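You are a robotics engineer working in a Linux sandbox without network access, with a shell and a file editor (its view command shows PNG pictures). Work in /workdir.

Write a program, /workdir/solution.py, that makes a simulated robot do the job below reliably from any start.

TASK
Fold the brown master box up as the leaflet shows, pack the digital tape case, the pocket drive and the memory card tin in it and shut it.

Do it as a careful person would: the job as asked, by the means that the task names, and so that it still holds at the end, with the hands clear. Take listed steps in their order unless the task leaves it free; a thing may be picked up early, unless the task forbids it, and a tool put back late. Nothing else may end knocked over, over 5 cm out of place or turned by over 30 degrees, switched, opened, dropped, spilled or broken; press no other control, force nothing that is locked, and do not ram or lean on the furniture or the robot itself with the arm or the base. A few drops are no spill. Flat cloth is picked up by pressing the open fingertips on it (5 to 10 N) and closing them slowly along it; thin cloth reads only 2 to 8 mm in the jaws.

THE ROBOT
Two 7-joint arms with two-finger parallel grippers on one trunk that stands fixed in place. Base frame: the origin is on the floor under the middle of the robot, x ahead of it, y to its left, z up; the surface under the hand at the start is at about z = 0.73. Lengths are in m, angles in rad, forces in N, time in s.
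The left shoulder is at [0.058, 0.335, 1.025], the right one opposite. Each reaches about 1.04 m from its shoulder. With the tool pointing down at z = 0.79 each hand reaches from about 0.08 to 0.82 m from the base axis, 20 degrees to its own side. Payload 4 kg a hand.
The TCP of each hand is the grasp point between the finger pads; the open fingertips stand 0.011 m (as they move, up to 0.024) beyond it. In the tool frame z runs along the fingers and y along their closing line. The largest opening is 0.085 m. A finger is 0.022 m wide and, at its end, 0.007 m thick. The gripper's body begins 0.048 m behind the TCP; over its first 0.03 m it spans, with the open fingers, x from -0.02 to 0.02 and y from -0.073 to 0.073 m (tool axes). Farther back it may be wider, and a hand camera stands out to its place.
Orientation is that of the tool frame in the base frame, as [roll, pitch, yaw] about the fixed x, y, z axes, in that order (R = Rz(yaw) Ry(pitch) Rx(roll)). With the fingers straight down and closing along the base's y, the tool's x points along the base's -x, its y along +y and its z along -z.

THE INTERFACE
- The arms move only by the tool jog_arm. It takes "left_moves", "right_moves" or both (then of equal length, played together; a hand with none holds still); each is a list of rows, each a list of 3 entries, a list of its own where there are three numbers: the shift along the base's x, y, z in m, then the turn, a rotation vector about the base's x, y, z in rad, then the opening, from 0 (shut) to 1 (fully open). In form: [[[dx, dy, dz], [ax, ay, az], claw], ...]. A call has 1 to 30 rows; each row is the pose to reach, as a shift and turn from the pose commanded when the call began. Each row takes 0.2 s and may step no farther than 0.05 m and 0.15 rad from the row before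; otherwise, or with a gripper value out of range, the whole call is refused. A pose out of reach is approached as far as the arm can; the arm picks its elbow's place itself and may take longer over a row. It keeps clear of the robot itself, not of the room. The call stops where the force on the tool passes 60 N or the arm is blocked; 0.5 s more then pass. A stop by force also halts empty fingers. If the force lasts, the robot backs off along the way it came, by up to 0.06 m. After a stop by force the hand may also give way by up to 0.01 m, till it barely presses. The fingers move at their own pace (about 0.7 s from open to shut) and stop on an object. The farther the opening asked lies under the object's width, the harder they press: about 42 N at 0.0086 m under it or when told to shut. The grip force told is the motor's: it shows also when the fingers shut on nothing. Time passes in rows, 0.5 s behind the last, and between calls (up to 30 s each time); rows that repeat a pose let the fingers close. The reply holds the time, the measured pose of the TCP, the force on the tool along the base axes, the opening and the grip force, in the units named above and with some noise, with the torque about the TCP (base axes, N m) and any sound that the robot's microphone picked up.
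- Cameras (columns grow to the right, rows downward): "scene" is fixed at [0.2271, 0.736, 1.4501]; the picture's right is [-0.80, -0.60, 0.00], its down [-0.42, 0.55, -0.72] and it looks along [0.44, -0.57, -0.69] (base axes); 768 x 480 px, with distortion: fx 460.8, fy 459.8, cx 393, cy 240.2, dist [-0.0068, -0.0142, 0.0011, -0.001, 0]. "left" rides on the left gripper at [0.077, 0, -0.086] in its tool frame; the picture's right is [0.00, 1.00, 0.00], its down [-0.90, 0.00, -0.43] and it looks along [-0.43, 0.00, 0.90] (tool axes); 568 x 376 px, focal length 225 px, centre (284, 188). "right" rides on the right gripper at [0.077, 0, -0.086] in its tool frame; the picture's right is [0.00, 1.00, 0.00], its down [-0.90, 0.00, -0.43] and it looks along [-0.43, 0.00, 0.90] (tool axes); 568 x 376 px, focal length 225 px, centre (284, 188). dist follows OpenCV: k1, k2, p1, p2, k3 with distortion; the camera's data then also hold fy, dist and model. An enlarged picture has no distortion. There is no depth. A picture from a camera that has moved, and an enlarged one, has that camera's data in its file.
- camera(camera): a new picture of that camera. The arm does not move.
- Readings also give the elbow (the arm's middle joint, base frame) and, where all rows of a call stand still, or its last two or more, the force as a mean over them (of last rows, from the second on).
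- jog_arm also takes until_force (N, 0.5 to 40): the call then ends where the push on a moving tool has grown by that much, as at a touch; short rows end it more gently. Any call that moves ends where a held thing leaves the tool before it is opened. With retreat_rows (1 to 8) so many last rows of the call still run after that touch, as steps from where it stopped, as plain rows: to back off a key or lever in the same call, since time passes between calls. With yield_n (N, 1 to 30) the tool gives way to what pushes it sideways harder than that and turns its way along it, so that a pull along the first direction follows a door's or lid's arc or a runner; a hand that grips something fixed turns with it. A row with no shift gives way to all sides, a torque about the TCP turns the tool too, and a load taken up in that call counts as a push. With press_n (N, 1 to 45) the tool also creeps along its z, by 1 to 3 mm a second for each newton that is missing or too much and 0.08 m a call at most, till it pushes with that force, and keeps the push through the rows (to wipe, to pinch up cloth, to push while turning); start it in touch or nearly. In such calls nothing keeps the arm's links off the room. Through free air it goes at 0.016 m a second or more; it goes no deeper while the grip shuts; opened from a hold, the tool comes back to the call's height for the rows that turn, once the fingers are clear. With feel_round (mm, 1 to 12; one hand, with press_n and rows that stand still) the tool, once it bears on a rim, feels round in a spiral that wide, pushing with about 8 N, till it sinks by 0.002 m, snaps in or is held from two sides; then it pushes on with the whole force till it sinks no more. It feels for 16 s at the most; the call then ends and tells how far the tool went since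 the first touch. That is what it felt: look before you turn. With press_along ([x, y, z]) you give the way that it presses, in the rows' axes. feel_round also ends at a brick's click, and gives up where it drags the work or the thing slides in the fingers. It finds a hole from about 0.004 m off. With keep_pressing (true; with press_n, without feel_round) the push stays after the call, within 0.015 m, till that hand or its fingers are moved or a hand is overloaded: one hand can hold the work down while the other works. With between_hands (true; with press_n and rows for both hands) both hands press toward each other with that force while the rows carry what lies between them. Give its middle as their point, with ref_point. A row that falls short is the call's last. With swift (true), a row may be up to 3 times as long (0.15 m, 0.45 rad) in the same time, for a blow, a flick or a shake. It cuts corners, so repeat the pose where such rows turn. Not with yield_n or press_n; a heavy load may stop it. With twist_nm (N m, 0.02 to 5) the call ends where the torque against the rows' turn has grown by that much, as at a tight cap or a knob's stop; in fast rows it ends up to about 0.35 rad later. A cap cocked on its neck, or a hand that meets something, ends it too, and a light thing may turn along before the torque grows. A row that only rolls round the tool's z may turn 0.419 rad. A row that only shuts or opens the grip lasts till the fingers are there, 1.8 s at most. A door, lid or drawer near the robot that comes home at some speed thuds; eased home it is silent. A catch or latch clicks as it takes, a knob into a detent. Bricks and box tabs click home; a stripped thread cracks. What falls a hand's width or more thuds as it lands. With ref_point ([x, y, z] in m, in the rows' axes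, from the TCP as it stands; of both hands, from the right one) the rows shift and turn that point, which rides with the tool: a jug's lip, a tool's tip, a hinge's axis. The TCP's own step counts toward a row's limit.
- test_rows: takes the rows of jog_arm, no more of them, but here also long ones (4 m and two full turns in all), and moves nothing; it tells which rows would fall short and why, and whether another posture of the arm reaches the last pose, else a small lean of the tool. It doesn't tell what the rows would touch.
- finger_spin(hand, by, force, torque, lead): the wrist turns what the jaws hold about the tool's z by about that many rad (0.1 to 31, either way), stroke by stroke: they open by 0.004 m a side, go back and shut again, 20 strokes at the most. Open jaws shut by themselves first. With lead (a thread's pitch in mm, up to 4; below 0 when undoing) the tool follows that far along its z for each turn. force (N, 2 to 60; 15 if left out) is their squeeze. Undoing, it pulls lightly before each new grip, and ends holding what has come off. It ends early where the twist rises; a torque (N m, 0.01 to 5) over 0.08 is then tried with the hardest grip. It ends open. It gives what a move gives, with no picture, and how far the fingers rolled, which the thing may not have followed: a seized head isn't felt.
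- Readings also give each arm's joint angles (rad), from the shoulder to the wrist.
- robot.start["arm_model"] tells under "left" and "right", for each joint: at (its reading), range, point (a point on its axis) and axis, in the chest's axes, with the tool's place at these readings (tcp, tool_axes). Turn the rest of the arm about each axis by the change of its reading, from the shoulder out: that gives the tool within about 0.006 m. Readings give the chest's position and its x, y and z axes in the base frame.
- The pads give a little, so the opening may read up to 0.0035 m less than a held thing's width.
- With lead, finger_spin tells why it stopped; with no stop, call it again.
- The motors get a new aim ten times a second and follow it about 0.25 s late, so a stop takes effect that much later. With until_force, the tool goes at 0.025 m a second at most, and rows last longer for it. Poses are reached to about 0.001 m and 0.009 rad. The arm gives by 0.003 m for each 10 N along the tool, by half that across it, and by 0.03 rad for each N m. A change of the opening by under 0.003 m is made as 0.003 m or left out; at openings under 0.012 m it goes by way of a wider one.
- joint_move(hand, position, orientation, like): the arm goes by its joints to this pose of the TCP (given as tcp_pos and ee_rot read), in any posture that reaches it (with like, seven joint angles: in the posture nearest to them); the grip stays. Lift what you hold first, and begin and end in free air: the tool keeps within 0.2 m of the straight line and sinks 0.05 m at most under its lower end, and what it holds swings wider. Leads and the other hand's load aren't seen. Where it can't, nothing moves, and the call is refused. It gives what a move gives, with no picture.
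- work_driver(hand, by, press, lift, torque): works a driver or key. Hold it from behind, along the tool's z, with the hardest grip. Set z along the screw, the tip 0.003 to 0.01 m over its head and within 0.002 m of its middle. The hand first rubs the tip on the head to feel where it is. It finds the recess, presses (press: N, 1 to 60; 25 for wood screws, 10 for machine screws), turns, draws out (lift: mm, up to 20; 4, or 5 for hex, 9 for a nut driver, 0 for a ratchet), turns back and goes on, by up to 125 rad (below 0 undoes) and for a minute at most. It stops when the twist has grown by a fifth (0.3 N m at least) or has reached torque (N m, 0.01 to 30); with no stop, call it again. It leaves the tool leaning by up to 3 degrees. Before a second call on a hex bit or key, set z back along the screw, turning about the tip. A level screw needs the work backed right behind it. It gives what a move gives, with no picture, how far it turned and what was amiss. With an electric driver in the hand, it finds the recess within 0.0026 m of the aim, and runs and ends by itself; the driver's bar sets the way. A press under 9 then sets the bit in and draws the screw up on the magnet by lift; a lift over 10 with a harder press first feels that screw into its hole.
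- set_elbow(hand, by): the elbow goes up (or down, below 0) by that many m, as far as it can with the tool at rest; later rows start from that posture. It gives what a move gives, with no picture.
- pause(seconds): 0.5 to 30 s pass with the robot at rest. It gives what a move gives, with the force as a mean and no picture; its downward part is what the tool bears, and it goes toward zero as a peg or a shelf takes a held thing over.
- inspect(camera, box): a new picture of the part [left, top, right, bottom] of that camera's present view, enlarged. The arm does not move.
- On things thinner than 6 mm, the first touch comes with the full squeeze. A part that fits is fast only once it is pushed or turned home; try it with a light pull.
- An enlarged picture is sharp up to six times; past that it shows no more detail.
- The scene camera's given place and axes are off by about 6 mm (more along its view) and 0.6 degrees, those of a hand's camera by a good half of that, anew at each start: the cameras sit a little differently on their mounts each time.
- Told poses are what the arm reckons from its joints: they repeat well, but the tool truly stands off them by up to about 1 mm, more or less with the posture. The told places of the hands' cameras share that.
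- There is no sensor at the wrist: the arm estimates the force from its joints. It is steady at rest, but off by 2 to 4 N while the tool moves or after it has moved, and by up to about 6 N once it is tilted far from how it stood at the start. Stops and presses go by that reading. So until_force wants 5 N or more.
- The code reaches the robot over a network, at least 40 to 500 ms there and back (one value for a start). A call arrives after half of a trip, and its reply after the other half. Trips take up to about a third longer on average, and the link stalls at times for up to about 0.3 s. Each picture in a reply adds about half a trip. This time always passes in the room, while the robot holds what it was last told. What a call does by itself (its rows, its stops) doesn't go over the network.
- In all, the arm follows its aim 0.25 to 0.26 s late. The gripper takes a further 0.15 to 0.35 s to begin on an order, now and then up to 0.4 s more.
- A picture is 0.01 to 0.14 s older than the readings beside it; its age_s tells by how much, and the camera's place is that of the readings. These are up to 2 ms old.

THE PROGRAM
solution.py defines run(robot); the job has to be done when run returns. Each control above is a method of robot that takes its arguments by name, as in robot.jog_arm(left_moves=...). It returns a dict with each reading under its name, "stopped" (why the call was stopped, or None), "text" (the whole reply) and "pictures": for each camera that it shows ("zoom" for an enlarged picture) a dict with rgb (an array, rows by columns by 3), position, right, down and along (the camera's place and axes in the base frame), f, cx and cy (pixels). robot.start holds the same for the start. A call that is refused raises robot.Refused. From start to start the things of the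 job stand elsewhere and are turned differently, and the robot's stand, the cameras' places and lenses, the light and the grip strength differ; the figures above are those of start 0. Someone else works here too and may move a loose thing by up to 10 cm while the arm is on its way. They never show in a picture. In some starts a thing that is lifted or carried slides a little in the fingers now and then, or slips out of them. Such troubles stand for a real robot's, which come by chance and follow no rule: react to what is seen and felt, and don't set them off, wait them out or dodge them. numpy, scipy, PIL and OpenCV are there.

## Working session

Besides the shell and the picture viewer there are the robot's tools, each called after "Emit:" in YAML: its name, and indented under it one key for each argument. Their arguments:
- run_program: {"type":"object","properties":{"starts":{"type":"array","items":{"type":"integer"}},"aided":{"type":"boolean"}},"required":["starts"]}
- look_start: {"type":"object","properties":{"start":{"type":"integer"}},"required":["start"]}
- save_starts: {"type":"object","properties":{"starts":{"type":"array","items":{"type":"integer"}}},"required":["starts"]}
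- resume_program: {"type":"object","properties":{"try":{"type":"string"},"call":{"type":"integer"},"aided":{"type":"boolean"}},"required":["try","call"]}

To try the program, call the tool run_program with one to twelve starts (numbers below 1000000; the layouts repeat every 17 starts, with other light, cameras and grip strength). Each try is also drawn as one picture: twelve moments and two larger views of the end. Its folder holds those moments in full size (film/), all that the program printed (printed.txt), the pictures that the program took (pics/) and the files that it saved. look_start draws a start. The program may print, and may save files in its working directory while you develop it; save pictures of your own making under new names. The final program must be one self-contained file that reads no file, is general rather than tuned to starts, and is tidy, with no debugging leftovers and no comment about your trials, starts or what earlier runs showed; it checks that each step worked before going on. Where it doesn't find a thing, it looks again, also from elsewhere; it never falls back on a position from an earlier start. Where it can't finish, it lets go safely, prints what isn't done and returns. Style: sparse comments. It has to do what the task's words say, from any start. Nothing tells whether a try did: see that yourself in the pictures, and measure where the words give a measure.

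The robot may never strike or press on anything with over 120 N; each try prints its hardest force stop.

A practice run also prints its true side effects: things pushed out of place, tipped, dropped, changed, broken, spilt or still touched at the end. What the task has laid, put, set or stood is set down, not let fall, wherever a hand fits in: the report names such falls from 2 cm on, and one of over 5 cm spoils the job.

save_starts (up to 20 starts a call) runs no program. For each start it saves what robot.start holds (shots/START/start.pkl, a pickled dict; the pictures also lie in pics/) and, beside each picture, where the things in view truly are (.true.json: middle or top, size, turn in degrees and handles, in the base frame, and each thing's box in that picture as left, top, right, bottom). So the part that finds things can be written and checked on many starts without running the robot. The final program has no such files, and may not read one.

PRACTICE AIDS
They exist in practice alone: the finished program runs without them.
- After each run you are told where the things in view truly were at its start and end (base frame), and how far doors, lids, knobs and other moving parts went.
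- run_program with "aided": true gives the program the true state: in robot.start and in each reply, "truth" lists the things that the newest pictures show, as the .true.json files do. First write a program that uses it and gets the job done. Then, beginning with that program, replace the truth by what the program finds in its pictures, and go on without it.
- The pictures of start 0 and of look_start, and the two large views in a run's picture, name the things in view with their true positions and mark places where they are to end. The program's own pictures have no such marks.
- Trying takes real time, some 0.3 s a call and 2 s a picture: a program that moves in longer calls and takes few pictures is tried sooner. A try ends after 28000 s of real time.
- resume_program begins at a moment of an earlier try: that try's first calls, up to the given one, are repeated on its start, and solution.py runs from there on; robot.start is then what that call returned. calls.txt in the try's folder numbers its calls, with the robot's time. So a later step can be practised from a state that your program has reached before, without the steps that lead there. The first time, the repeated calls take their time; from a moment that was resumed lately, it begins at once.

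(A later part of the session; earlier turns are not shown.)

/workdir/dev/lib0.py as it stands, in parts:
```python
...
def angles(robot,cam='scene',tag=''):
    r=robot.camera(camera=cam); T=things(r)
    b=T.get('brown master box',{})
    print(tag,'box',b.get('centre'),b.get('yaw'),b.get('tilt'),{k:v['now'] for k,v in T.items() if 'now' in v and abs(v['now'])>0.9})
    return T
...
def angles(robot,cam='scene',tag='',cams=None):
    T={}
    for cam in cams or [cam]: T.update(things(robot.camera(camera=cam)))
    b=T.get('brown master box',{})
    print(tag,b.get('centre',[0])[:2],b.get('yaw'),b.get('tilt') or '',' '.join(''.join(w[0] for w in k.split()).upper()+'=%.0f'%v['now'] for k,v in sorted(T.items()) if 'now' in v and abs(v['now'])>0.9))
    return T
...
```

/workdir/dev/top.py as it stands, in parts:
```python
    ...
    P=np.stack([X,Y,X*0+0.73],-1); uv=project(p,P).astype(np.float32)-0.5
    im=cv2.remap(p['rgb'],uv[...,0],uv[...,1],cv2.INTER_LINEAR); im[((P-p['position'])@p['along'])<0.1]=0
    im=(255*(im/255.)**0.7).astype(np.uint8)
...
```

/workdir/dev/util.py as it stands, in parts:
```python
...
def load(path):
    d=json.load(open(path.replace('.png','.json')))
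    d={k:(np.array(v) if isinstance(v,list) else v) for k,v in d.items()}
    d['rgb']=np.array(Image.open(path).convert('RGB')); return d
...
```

View /workdir/v/r.png

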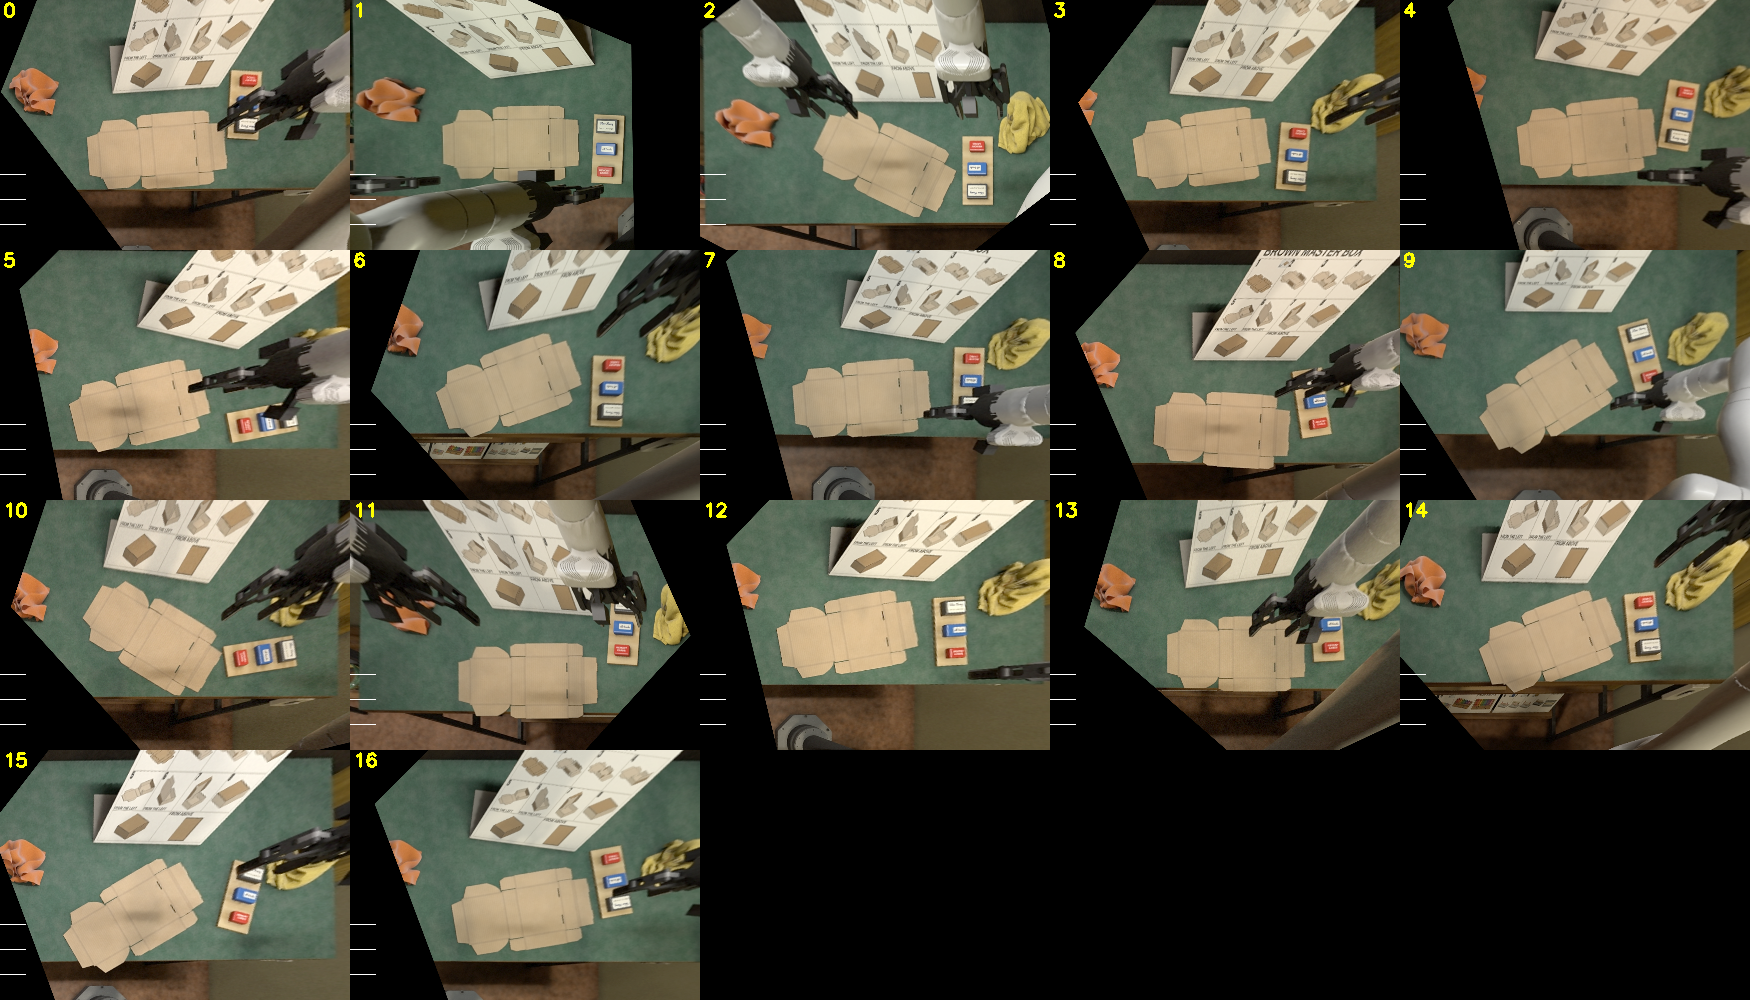

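```bash
cd /workdir
mkdir -p src; cat > src/a_head.py <<'E'
"""Folds the mailer box by its leaflet, packs the three masters and shuts it.

Lengths are in mm and angles in degrees, except at the robot's interface. The box frame has its origin on
the table under the middle of the base, X across the box and Y from the front wall toward the lid.
"""
import re

import cv2
import numpy as np
from scipy.spatial.transform import Rotation

LEFT, RIGHT = "left", "right"
EX, EY, EZ = np.eye(3)
DOWN = np.diag([-1.0, 1.0, -1.0])
SHOULDER = {LEFT: np.array([58.0, 335.0, 1025.0]), RIGHT: np.array([58.0, -335.0, 1025.0])}
WRIST_BEHIND_TCP, WRIST_REACH = 310.0, 722.0
FULL_OPENING = 85.0
TABLE_Z = 730.0
CARD = 3.0


class Failed(Exception):
    pass


def unit(angle):
    return np.array([np.cos(np.radians(angle)), np.sin(np.radians(angle))])


def turn(vector):
    return Rotation.from_rotvec(np.radians(vector)).as_matrix()


def turn_of(matrix):
    return np.degrees(Rotation.from_matrix(matrix).as_rotvec())


def yawed(angle):
    c, s = unit(angle)
    return np.array([[c, -s, 0], [s, c, 0], [0, 0, 1]])


def wrapped(angle, period=360):
    return (angle + period / 2) % period - period / 2


def mirrored(half):
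    return half + [(-x, y) for x, y in reversed(half)]


def blank_panels():
    """name: (parent, point on the crease, direction away from the crease, outline in the flat blank)"""
    panels = {
        "base": (None, (0, 86.5), (0, -1), mirrored([(96.5, 86.5), (96.5, -86.5)])),
        "front": ("base", (0, -86.5), (0, -1), mirrored([(98.5, -86.5), (98.5, -140.2)])),
        "top": ("front", (0, -140.2), (0, -1), mirrored([(97, -140.2), (95, -146.7)])),
        "inner": ("top", (0, -146.7), (0, -1), mirrored([(93.8, -146.7), (91, -198.5)])),
        "back": (None, (0, 86.5), (0, 1), mirrored([(97, 86.5), (97, 140.2)])),
        "lid": ("back", (0, 140.2), (0, 1), mirrored([(93, 140.2), (93, 301.3)])),
        "flap": ("lid", (0, 301.3), (0, 1), mirrored([(87.5, 301.3), (76, 347.5)])),
    }
    side = [(96.5, -83.5), (149, -83.5), (149, 83.5), (96.5, 83.5)]
    ear = [(99.5, 83.5), (148.3, 83.5), (148.3, 123.3), (138.3, 143.3), (99.5, 143.3)]
    wing = [(92, 147), (101, 148.5), (109.5, 154), (119, 164), (129, 178), (137.5, 195), (137.5, 279.5), (92, 296.4)]
    for sx in (-1, 1):
        panels["tab", sx] = ("inner", (0, -198.5), (0, -1),
                             [(sx * x, y) for x, y in ((36, -198.5), (71, -198.5), (70, -201.5), (37, -201.5))])
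        panels["side", sx] = ("base", (sx * 96.5, 0), (sx, 0), [(sx * x, y) for x, y in side])
        panels["wing", sx] = ("lid", (sx * 91.5, 0), (sx, 0), [(sx * x, y) for x, y in wing])
        for sy in (-1, 1):
            panels["ear", sx, sy] = (("side", sx), (0, sy * 83.5), (0, sy), [(sx * x, sy * y) for x, y in ear])
    return panels


PANELS = blank_panels()


def outline_samples(outline, spacing=5.0):
    """Points along an outline, and the outline's direction at each."""
    corners = np.array([(*c, CARD / 2) for c in outline])
    points, along = [], []
    for a, b in zip(corners, np.roll(corners, -1, 0)):
        length = np.linalg.norm(b - a)
        n = max(1, round(length / spacing))
        points += [a + (b - a) * (i + 0.5) / n for i in range(n)]
        along += [(b - a) / length] * n
    return np.array(points), np.array(along), corners


SAMPLES = {name: outline_samples(panel[3]) for name, panel in PANELS.items()}


class Frame:
    """A place and heading on the table."""

    def __init__(self, x, y, yaw, z=TABLE_Z):
        self.x, self.y, self.yaw, self.z = x, y, yaw, z

    def world(self, point):
        return np.asarray(point) @ yawed(self.yaw).T + (self.x, self.y, self.z)

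    def local(self, point):
        return (np.asarray(point) - (self.x, self.y, self.z)) @ yawed(self.yaw)

    def hand(self, tip, yaw, opening=0.0, lean=(0, 0), finger=None):
        """The hand's pose with its fingertips' middle at tip, or else the pad's end of the finger that lies
        toward the direction finger. lean is how far the hand's body leans toward X and Y."""
        pose = np.array([0, 0, 0, *(yawed(self.yaw)[:2, :2] @ lean), yaw + self.yaw, opening], float)
        axes = tool_axes(pose)
        side = 0 if finger is None else np.sign(axes[:, 1] @ yawed(self.yaw) @ (*finger, 0))
        pose[:3] = self.world(tip) - axes @ (0, side * opening / 2, finger_reach(opening))
        return pose


class Box(Frame):
    """The box as last seen: its frame and the angle of each crease ("base" is how far it is rocked back)."""

    def __init__(self, x, y, yaw, z=TABLE_Z, angles=None):
        super().__init__(x, y, yaw, z)
        self.angles = dict(angles or {name: 0.0 for name in PANELS})

    def changed(self, steps):
        box = Box(self.x, self.y, self.yaw, self.z, self.angles)
        for name, step in steps.items():
            if name in PANELS:
                box.angles[name] += step
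            else:
                setattr(box, name, getattr(box, name) + step)
        return box

    def placements(self):
        placed = {None: (yawed(self.yaw), np.array([self.x, self.y, self.z]))}
        for name, (parent, point, out, _) in PANELS.items():
            axes, origin = placed[parent]
            if self.angles[name]:
                bend = cv2.Rodrigues(np.radians(self.angles[name]) * np.array([out[1], -out[0], 0.0]))[0]
                crease = np.array([*point, CARD / 2])
                axes, origin = axes @ bend, origin + axes @ (crease - bend @ crease)
            placed[name] = axes, origin
        return placed


# A hand's pose is [x, y, z of the TCP, lean toward x, lean toward y, yaw (unwrapped), opening].
def tool_axes(pose):
    return turn((-pose[4], pose[3], 0)) @ yawed(pose[5]) @ DOWN


def finger_reach(opening):
    """How far the fingertips stand beyond the TCP."""
    return np.sqrt(57.15 ** 2 - (opening / 2 - 5.7) ** 2) - 32.67


def shifted(pose, shift=(0, 0, 0), opening=None):
    return np.array([*(pose[:3] + shift), *pose[3:6], pose[6] if opening is None else opening])


def wrist_distance(hand, pose):
    return np.linalg.norm(pose[:3] - WRIST_BEHIND_TCP * tool_axes(pose)[:, 2] - SHOULDER[hand])


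E
cat > src/b_arms.py <<'E'
class Arms:
    """Turns paths of poses into rows, and keeps the last reading."""

    def __init__(self, robot):
        self.robot = robot
        self.reading = robot.start
        self.aim = {hand: np.zeros(7) for hand in SHOULDER}
        self.clicks = 0
        for hand in SHOULDER:
            self.aim[hand][6] = min(self.width(hand), FULL_OPENING)
            self.settle(hand)

    def pose(self, hand):
        axes = Rotation.from_euler("xyz", self.reading[hand + "_ee_rot"]).as_matrix()
        up = -axes[:, 2]
        lean = up[:2] * np.degrees(np.arccos(np.clip(up[2], -1, 1))) / max(np.linalg.norm(up[:2]), 1e-9)
        flat = turn((-lean[1], lean[0], 0)).T @ axes @ DOWN
        yaw = self.aim[hand][5] + wrapped(np.degrees(np.arctan2(flat[1, 0], flat[0, 0])) - self.aim[hand][5])
        return np.array([*np.multiply(self.reading[hand + "_tcp_pos"], 1000), *lean, yaw, self.aim[hand][6]])

    def settle(self, hand):
        """Counts further moves from where the hand really stands."""
        self.aim[hand] = self.pose(hand)

    def force(self, hand):
        return np.array(self.reading[hand + "_force"])

    def width(self, hand):
        return self.reading[hand + "_gripper_width"] * 1000

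    def note(self, reading):
        self.reading = reading
        self.clicks += str(reading.get("heard") or "").count("click")

    def wait(self, seconds):
        self.note(self.robot.pause(seconds=seconds))

    def move(self, hand, *path, **options):
        return self.move_both({hand: path}, **options)

    def move_both(self, paths, step=45.0, hold=0, carrying=False, **options):
        """Returns None, or why the move ended early: "touch", "slip", "reach" or "blocked"."""
        hands = list(paths)
        last = np.array([self.aim[hand] for hand in hands])
        rows = []
        for i in range(max(map(len, paths.values()))):
            goal = np.array([paths[hand][min(i, len(paths[hand]) - 1)] for hand in hands])
            change = goal - last
            swing = np.linalg.norm(change[:, 3:5], axis=1) + np.abs(change[:, 5])
            n = int(np.ceil(max(np.linalg.norm(change[:, :3], axis=1).max() / step, swing.max() / 8, 1) - 1e-6))
            rows += [last + change * (j + 1) / n for j in range(n)]
            last = goal
        rows += [last] * hold
        while rows:
            start = np.array([self.aim[hand] for hand in hands])
            batch = rows[:30]
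            wide = [i for i, row in enumerate(batch) if np.abs(row - start)[:, 3:6].sum(1).max() > 165]
            batch = batch[:max(1, wide[0])] if wide else batch
            moves = {hand + "_moves": [self.row(start[k], row[k]) for row in batch] for k, hand in enumerate(hands)}
            self.note(self.robot.jog_arm(**moves, **options))
            stopped = self.reading["stopped"] or ""
            short = any("reach" in key for key in self.reading)
            found = re.search(r"row (\d+)", stopped)
            done = min(int(found.group(1)), len(batch)) if found else len(batch)
            for k, hand in enumerate(hands):
                self.aim[hand] = batch[done - 1][k].copy()
                if stopped or short:
                    self.settle(hand)
            if "left the tool" in stopped and not carrying:
                return self.move_both({hand: [row[k] for row in rows[done - 1:]] for k, hand in enumerate(hands)},
                                      step=step, **options)
            if stopped or short:
                return ("slip" if "left the tool" in stopped else "touch" if "as was asked" in stopped
                        else "blocked" if stopped else "reach")
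            rows = rows[len(batch):]
        return None

    @staticmethod
    def row(start, pose):
        spin = np.radians(turn_of(tool_axes(pose) @ tool_axes(start).T))
        return [((pose[:3] - start[:3]) / 1000).tolist(), spin.tolist(), float(np.clip(pose[6] / FULL_OPENING, 0, 1))]


E
cat > src/c_vision.py <<'E'
class Picture:
    """A picture with its camera. error is the camera's shift and turn on its mount, in its own axes."""

    def __init__(self, camera, data, error):
        self.camera, self.data = camera, data
        self.told = np.array([data["right"], data["down"], data["along"]], float).T
        self.mount(error)
        self.rgb = cv2.GaussianBlur(np.asarray(data["rgb"], np.float32), (0, 0), 0.7)
        red, green, blue = cv2.split(cv2.GaussianBlur(self.rgb, (0, 0), 0.8) + 2)
        self.table = ((green > 1.1 * red) & (green > 0.88 * blue) & (green > 14)).astype(np.float32)
        self.card = ((red > 1.1 * green) & (red < 1.75 * green) & (green > 1.08 * blue) & (green < 2.3 * blue)
                     & (red > 28)).astype(np.float32)
        seen = self.table > 0
        self.warmth = self.rgb[..., 0] - self.rgb[..., 1] * (np.median(red[seen] / green[seen]) if seen.any() else 0.6)

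    def mount(self, error):
        self.position = np.multiply(self.data["position"], 1000) + self.told @ error[:3]
        self.axes = self.told @ cv2.Rodrigues(np.radians(error[3:]))[0]

    def project(self, points):
        """Pixel places of points; NaN for those behind the camera."""
        seen = (points - self.position) @ self.axes
        depth = np.where(seen[..., 2] > 15, seen[..., 2], np.nan)
        x, y = seen[..., 0] / depth, seen[..., 1] / depth
        if "dist" in self.data:
            k1, k2, p1, p2, k3 = self.data["dist"]
            r2 = np.minimum(x * x + y * y, 2.0)
            gain = 1 + r2 * (k1 + r2 * (k2 + r2 * k3))
            x, y = x * gain + 2 * p1 * x * y + p2 * (r2 + 2 * x * x), y * gain + p1 * (r2 + 2 * y * y) + 2 * p2 * x * y
        data = self.data
        return np.stack([data["cx"] - 0.5 + data["f"] * x, data["cy"] - 0.5 + data.get("fy", data["f"]) * y], -1)

    def inside(self, pixels, margin=3):
        height, width = self.card.shape
        return ((pixels >= margin) & (pixels <= (width - 1 - margin, height - 1 - margin))).all(-1)

    def on_plane(self, image, points):
        return sample(image, self.project(points))


def sample(image, pixels):
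    pixels = np.nan_to_num(pixels, nan=-9).clip(-9, 9999).astype(np.float32)
    return cv2.remap(image, pixels if pixels.ndim == 3 else pixels[None], None, cv2.INTER_LINEAR)[
        slice(None) if pixels.ndim == 3 else 0]


def edge_points(box):
    """The outline samples of all panels in the world: points, directions along the outline, panel normals."""
    placed = box.placements()
    points = [SAMPLES[name][0] @ placed[name][0].T + placed[name][1] for name in PANELS]
    along = [SAMPLES[name][1] @ placed[name][0].T for name in PANELS]
    normals = [np.broadcast_to(placed[name][0][:, 2], p.shape) for name, p in zip(PANELS, points)]
    return np.vstack(points), np.vstack(along), np.vstack(normals)


def draw_box(box, project, shape):
    mask = np.zeros(shape, np.uint8)
    for name, (axes, origin) in box.placements().items():
        if name is not None:
            rim = np.vstack([SAMPLES[name][0], SAMPLES[name][2]])
            pixels = project(np.vstack([rim + EZ * CARD / 2, rim - EZ * CARD / 2]) @ axes.T + origin)
            pixels = pixels[np.isfinite(pixels[:, 0])].clip(-8000, 8000)
            if len(pixels) > 2:
                cv2.fillConvexPoly(mask, cv2.convexHull(np.round(pixels * 8).astype(np.int32)), 1, shift=3)
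    return mask


def match_outline(picture, box, search):
    """Pairs the box's outline against the table with card-to-table edges within search pixels.
    Returns the samples' numbers and faces, the edges' pixels and normals, and how many were looked for."""
    points, along, normals = edge_points(box)
    middle = picture.project(points)
    tangent = picture.project(points + along) - middle
    across = tangent[:, ::-1] * (1, -1) / np.maximum(np.linalg.norm(tangent, axis=1, keepdims=True), 1e-9)
    index = np.tile(np.arange(len(points)), 2)
    across = np.vstack([across, -across])
    face = np.sign(((picture.project(points + normals) - middle)[index] * across).sum(1)) * CARD / 2
    pixels = picture.project(points[index] + normals[index] * face[:, None])
    cover = draw_box(box, picture.project, picture.card.shape).astype(np.float32)
    free = picture.inside(pixels, 5)
    for gap in (2.0, 4.5):
        free &= sample(cover, pixels + across * gap) < 0.2
    index, face, pixels, across = index[free], face[free], pixels[free], across[free]
    if not len(index):
        return index, face, pixels, across, 0
    offsets = np.arange(-search - 3, search + 3.1, 0.5)
    line = pixels[:, None] + across[:, None] * offsets[:, None]
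    warmth, table, card = (sample(image, line) for image in (picture.warmth, picture.table, picture.card))
    drop = warmth[:, 4:-8] - warmth[:, 8:-4]
    valid = (np.maximum(card[:, :-12], card[:, 3:-9]) > 0.6) & (table[:, 12:] > 0.6) & (drop > 4)
    valid[:, [0, -1]] = False
    valid[:, 1:-1] &= (drop[:, 1:-1] >= drop[:, :-2]) & (drop[:, 1:-1] > drop[:, 2:])
    best = np.argmax(valid * drop / (1 + (offsets[6:-6] / search) ** 2), axis=1)
    rows = np.flatnonzero(valid.any(1))
    before, peak, after = (drop[rows, best[rows] + k] for k in (-1, 0, 1))
    offset = offsets[6:-6][best[rows]] + 0.25 * (before - after) / (before - 2 * peak + after)
    return index[rows], face[rows], pixels[rows] + across[rows] * offset[:, None], across[rows], len(index)


def fit_box(pictures, box, slack, errors=None, searches=(10, 6, 3, 2)):
    """Fits the box's outline to the pictures. slack names what may change, with its likely size; errors, if
    given, holds the cameras' mount errors, which are then fitted too.
    Returns the box, the share and number of outline points that match, and each value's uncertainty."""
    cameras = sorted({picture.camera for picture in pictures}) if errors is not None else []
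    prior = np.array(list(slack.values()) + [s for camera in cameras for s in MOUNT_SLACK[camera]], float)
    values = np.array([0.0] * len(slack) + [e for camera in cameras for e in errors[camera]])

    def apply(values):
        for picture in pictures if cameras else ():
            at = len(slack) + 6 * cameras.index(picture.camera)
            errors[picture.camera] = values[at:at + 6].copy()
            picture.mount(errors[picture.camera])
        return box.changed(dict(zip(slack, values)))

    def misses(values):
        points, _, normals = edge_points(apply(values))
        return np.nan_to_num(np.concatenate([
            ((picture.project(points[index] + normals[index] * face[:, None]) - pixels) * across).sum(1)
            for picture, (index, face, pixels, across, _) in zip(pictures, matches)]))

    for search in searches:
        now = apply(values)
        matches = [match_outline(picture, now, search) for picture in pictures]
        miss = misses(values)
        slope = np.array([(misses(values + 0.05 * e) - miss) / 0.05 for e in np.eye(len(values))]).T
        step = np.zeros(len(values))
        for scale in (search / 2, search / 3, search / 4, search / 4):
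            weight = 1 / (1 + ((miss + slope @ step) / scale) ** 2) ** 2
            normal = slope.T @ (slope * weight[:, None]) + np.diag(prior ** -2)
            step = -np.linalg.solve(normal, slope.T @ (weight * miss) + values * prior ** -2)
        values = values + step
    matched = int((np.abs(misses(values)) < 1.0).sum())
    share = matched / max(1, sum(match[4] for match in matches))
    return apply(values), share, matched, dict(zip(slack, np.sqrt(np.diag(np.linalg.inv(normal)))))


MOUNT_SLACK = {LEFT: [4] * 3 + [0.4] * 3, RIGHT: [4] * 3 + [0.4] * 3, "scene": [7, 7, 12] + [0.7] * 3}
CELL = 4.0
GRID = np.stack(np.meshgrid(np.arange(100, 1150, CELL), np.arange(-650, 950, CELL), indexing="ij"), -1)


def plan_view(picture, image, z):
    return picture.on_plane(image, np.dstack([GRID, np.full(GRID.shape[:2], z)]))


def search_box(pictures, box, yaws):
    """The best match of the box's shadow, at any place and at these headings, with the card in the pictures."""
    half, best = 95, (-np.inf, box)
    views = [plan_view(picture, picture.card - picture.table, box.z) for picture in pictures]
    views = [cv2.copyMakeBorder(view, *[half] * 4, cv2.BORDER_CONSTANT) for view in views]
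    for yaw in yaws:
        score, guess = 0, Box(box.x, box.y, yaw, box.z, box.angles)
        for picture, view in zip(pictures, views):
            def shadow(points, eye=picture.position):
                ground = eye + (points - eye) * ((eye[2] - box.z) / np.maximum(eye[2] - points[:, 2:], 20))
                return ((ground[:, :2] - (box.x, box.y)) / CELL + half)[:, ::-1]
            shape = draw_box(guess, shadow, (2 * half + 1, 2 * half + 1))
            pattern = 2.0 * shape - cv2.dilate(shape, np.ones((13, 13))) - 0.6 * cv2.erode(shape, np.ones((13, 13)))
            score = score + cv2.matchTemplate(view, pattern.astype(np.float32), cv2.TM_CCORR)
        cell = np.unravel_index(np.argmax(score), score.shape)
        if score[cell] > best[0]:
            best = score[cell], Box(*GRID[cell], yaw, box.z, box.angles)
    return best[1]


E
cat > dev/t1.py <<'E'
import pickle,glob,json,time
exec(''.join(open(f'src/{n}.py').read() for n in ('a_head','b_arms','c_vision')))
np.set_printoptions(precision=2,suppress=True,linewidth=160)
for s in range(17):
    st=pickle.load(open(f'shots/{s}/start.pkl','rb'))
    f=glob.glob(f'shots/{s}/**/*scene*.true.json',recursive=True)[0]; d=json.load(open(f)); d=d if isinstance(d,list) else d.get('things',d)
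    b=[t for t in d if t['name']=='brown master box'][0]
    pics=[Picture(k,v,np.zeros(6)) for k,v in st['pictures'].items()]
    t=time.time(); g=search_box(pics,Box(550,200,0),range(-180,180,6)); t1=time.time()
    err={k:np.zeros(6) for k in MOUNT_SLACK}
    box,share,n,sd=fit_box(pics,g,dict(x=30,y=30,yaw=8),err,(14,10,6,3,2))
    print(s,'%.1f %.1f'%(t1-t,time.time()-t1),np.array([g.x,g.y,g.yaw])-[b['centre'][0]*1e3,b['centre'][1]*1e3,b['yaw']],np.array([box.x,box.y,box.yaw])-[b['centre'][0]*1e3,b['centre'][1]*1e3,b['yaw']],'%.2f'%share,n,b['foot_top_z'][0],['dist' in v for v in st['pictures'].values()],[round(v['f']) for v in st['pictures'].values()])
E
python dev/t1.py
```

```text
0 0.9 0.1 [1. 5. 2.] [-2.69  2.54  0.06] 0.74 637 0.73 [True, False, False] [461, 225, 225]
1 0.8 0.1 [ 0.  2. -1.] [-1.67  4.05 -0.17] 0.87 720 0.73 [True, False, False] [608, 225, 225]
2 0.8 0.1 [1. 6. 2.] [-0.3   1.99  0.55] 0.93 753 0.73 [True, False, False] [558, 225, 225]
3 0.8 0.1 [-4.  4. -2.] [ 0.42  1.28 -0.45] 0.94 817 0.73 [True, False, False] [544, 225, 225]
4 0.8 0.1 [ 3. -5.  0.] [ 0.73 -0.89  0.33] 0.83 719 0.73 [True, False, False] [445, 225, 225]
5 0.8 0.1 [-1.  4. -1.] [0.17 0.43 0.45] 0.86 779 0.73 [True, False, False] [441, 225, 225]
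6 0.8 0.1 [ 8. -5. -2.] [ 1.96  1.51 -0.02] 0.82 716 0.73 [True, False, False] [569, 225, 225]
7 0.8 0.1 [-1.  5.  0.] [-1.76  2.08 -0.42] 0.76 680 0.73 [True, False, False] [426, 225, 225]
8 0.7 0.1 [-9.  8. -3.] [-3.45  2.72 -0.29] 0.81 711 0.73 [True, False, False] [648, 225, 225]
9 0.8 0.1 [ 5. -2. -2.] [ 0.12 -2.13 -0.48] 0.77 658 0.73 [True, False, False] [582, 225, 225]
10 0.8 0.1 [ 7. -1.  1.] [-0.33  0.29 -0.47] 0.91 770 0.73 [True, False, False] [554, 225, 225]
11 0.7 0.1 [-3. -2. -1.] [-3.3  -0.71 -0.02] 0.72 582 0.73 [True, False, False] [648, 225, 225]
12 0.8 0.1 [ 4. -3.  2.] [ 1.39  1.69 -0.02] 0.86 775 0.73 [True, False, False] [470, 225, 225]
13 0.8 0.1 [-7. -2.  0.] [-1.3  -1.34  0.03] 0.65 525 0.73 [True, False, False] [578, 225, 225]
14 0.8 0.1 [ 8.  0. -2.] [ 4.33 -2.4  -0.13] 0.78 668 0.73 [True, False, False] [648, 225, 225]
15 0.9 0.1 [2. 0. 0.] [ 1.18  0.3  -0.08] 0.87 704 0.73 [True, False, False] [470, 225, 225]
16 0.9 0.1 [6. 2. 2.] [ 0.95  1.16 -0.16] 0.95 821 0.73 [True, False, False] [648, 225, 225]
```

```bash
cd /workdir; df -h . | tail -1; cat > dev/t2.py <<'E'
import pickle,glob,json,time
from PIL import Image
exec(''.join(open(f'src/{n}.py').read() for n in ('a_head','b_arms','c_vision')))
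tiles=[]
for s in (0,1,2,4,5,9,11,13,15,16):
    st=pickle.load(open(f'shots/{s}/start.pkl','rb')); T={}
    for f in glob.glob(f'shots/{s}/**/*.true.json',recursive=True):
        d=json.load(open(f)); d=d if isinstance(d,list) else d.get('things',d)
        for t in d: T[t['name']]=t
    t=T['pocket drive']; F=Frame(t['centre'][0]*1e3,t['centre'][1]*1e3,t['yaw'],755)
    X,Y=np.meshgrid(np.arange(-70,70,0.8),np.arange(-140,140,0.8))
    p=Picture('right',st['pictures']['right'],np.zeros(6)); im=p.on_plane(p.rgb,F.world(np.dstack([X,Y,X*0])))
    tiles.append(im.astype(np.uint8))
Image.fromarray(np.hstack(tiles)).save('v/r.png')
E
python dev/t2.py
```

```text
/dev/vda        252G  1.8G   80G   3% /
```

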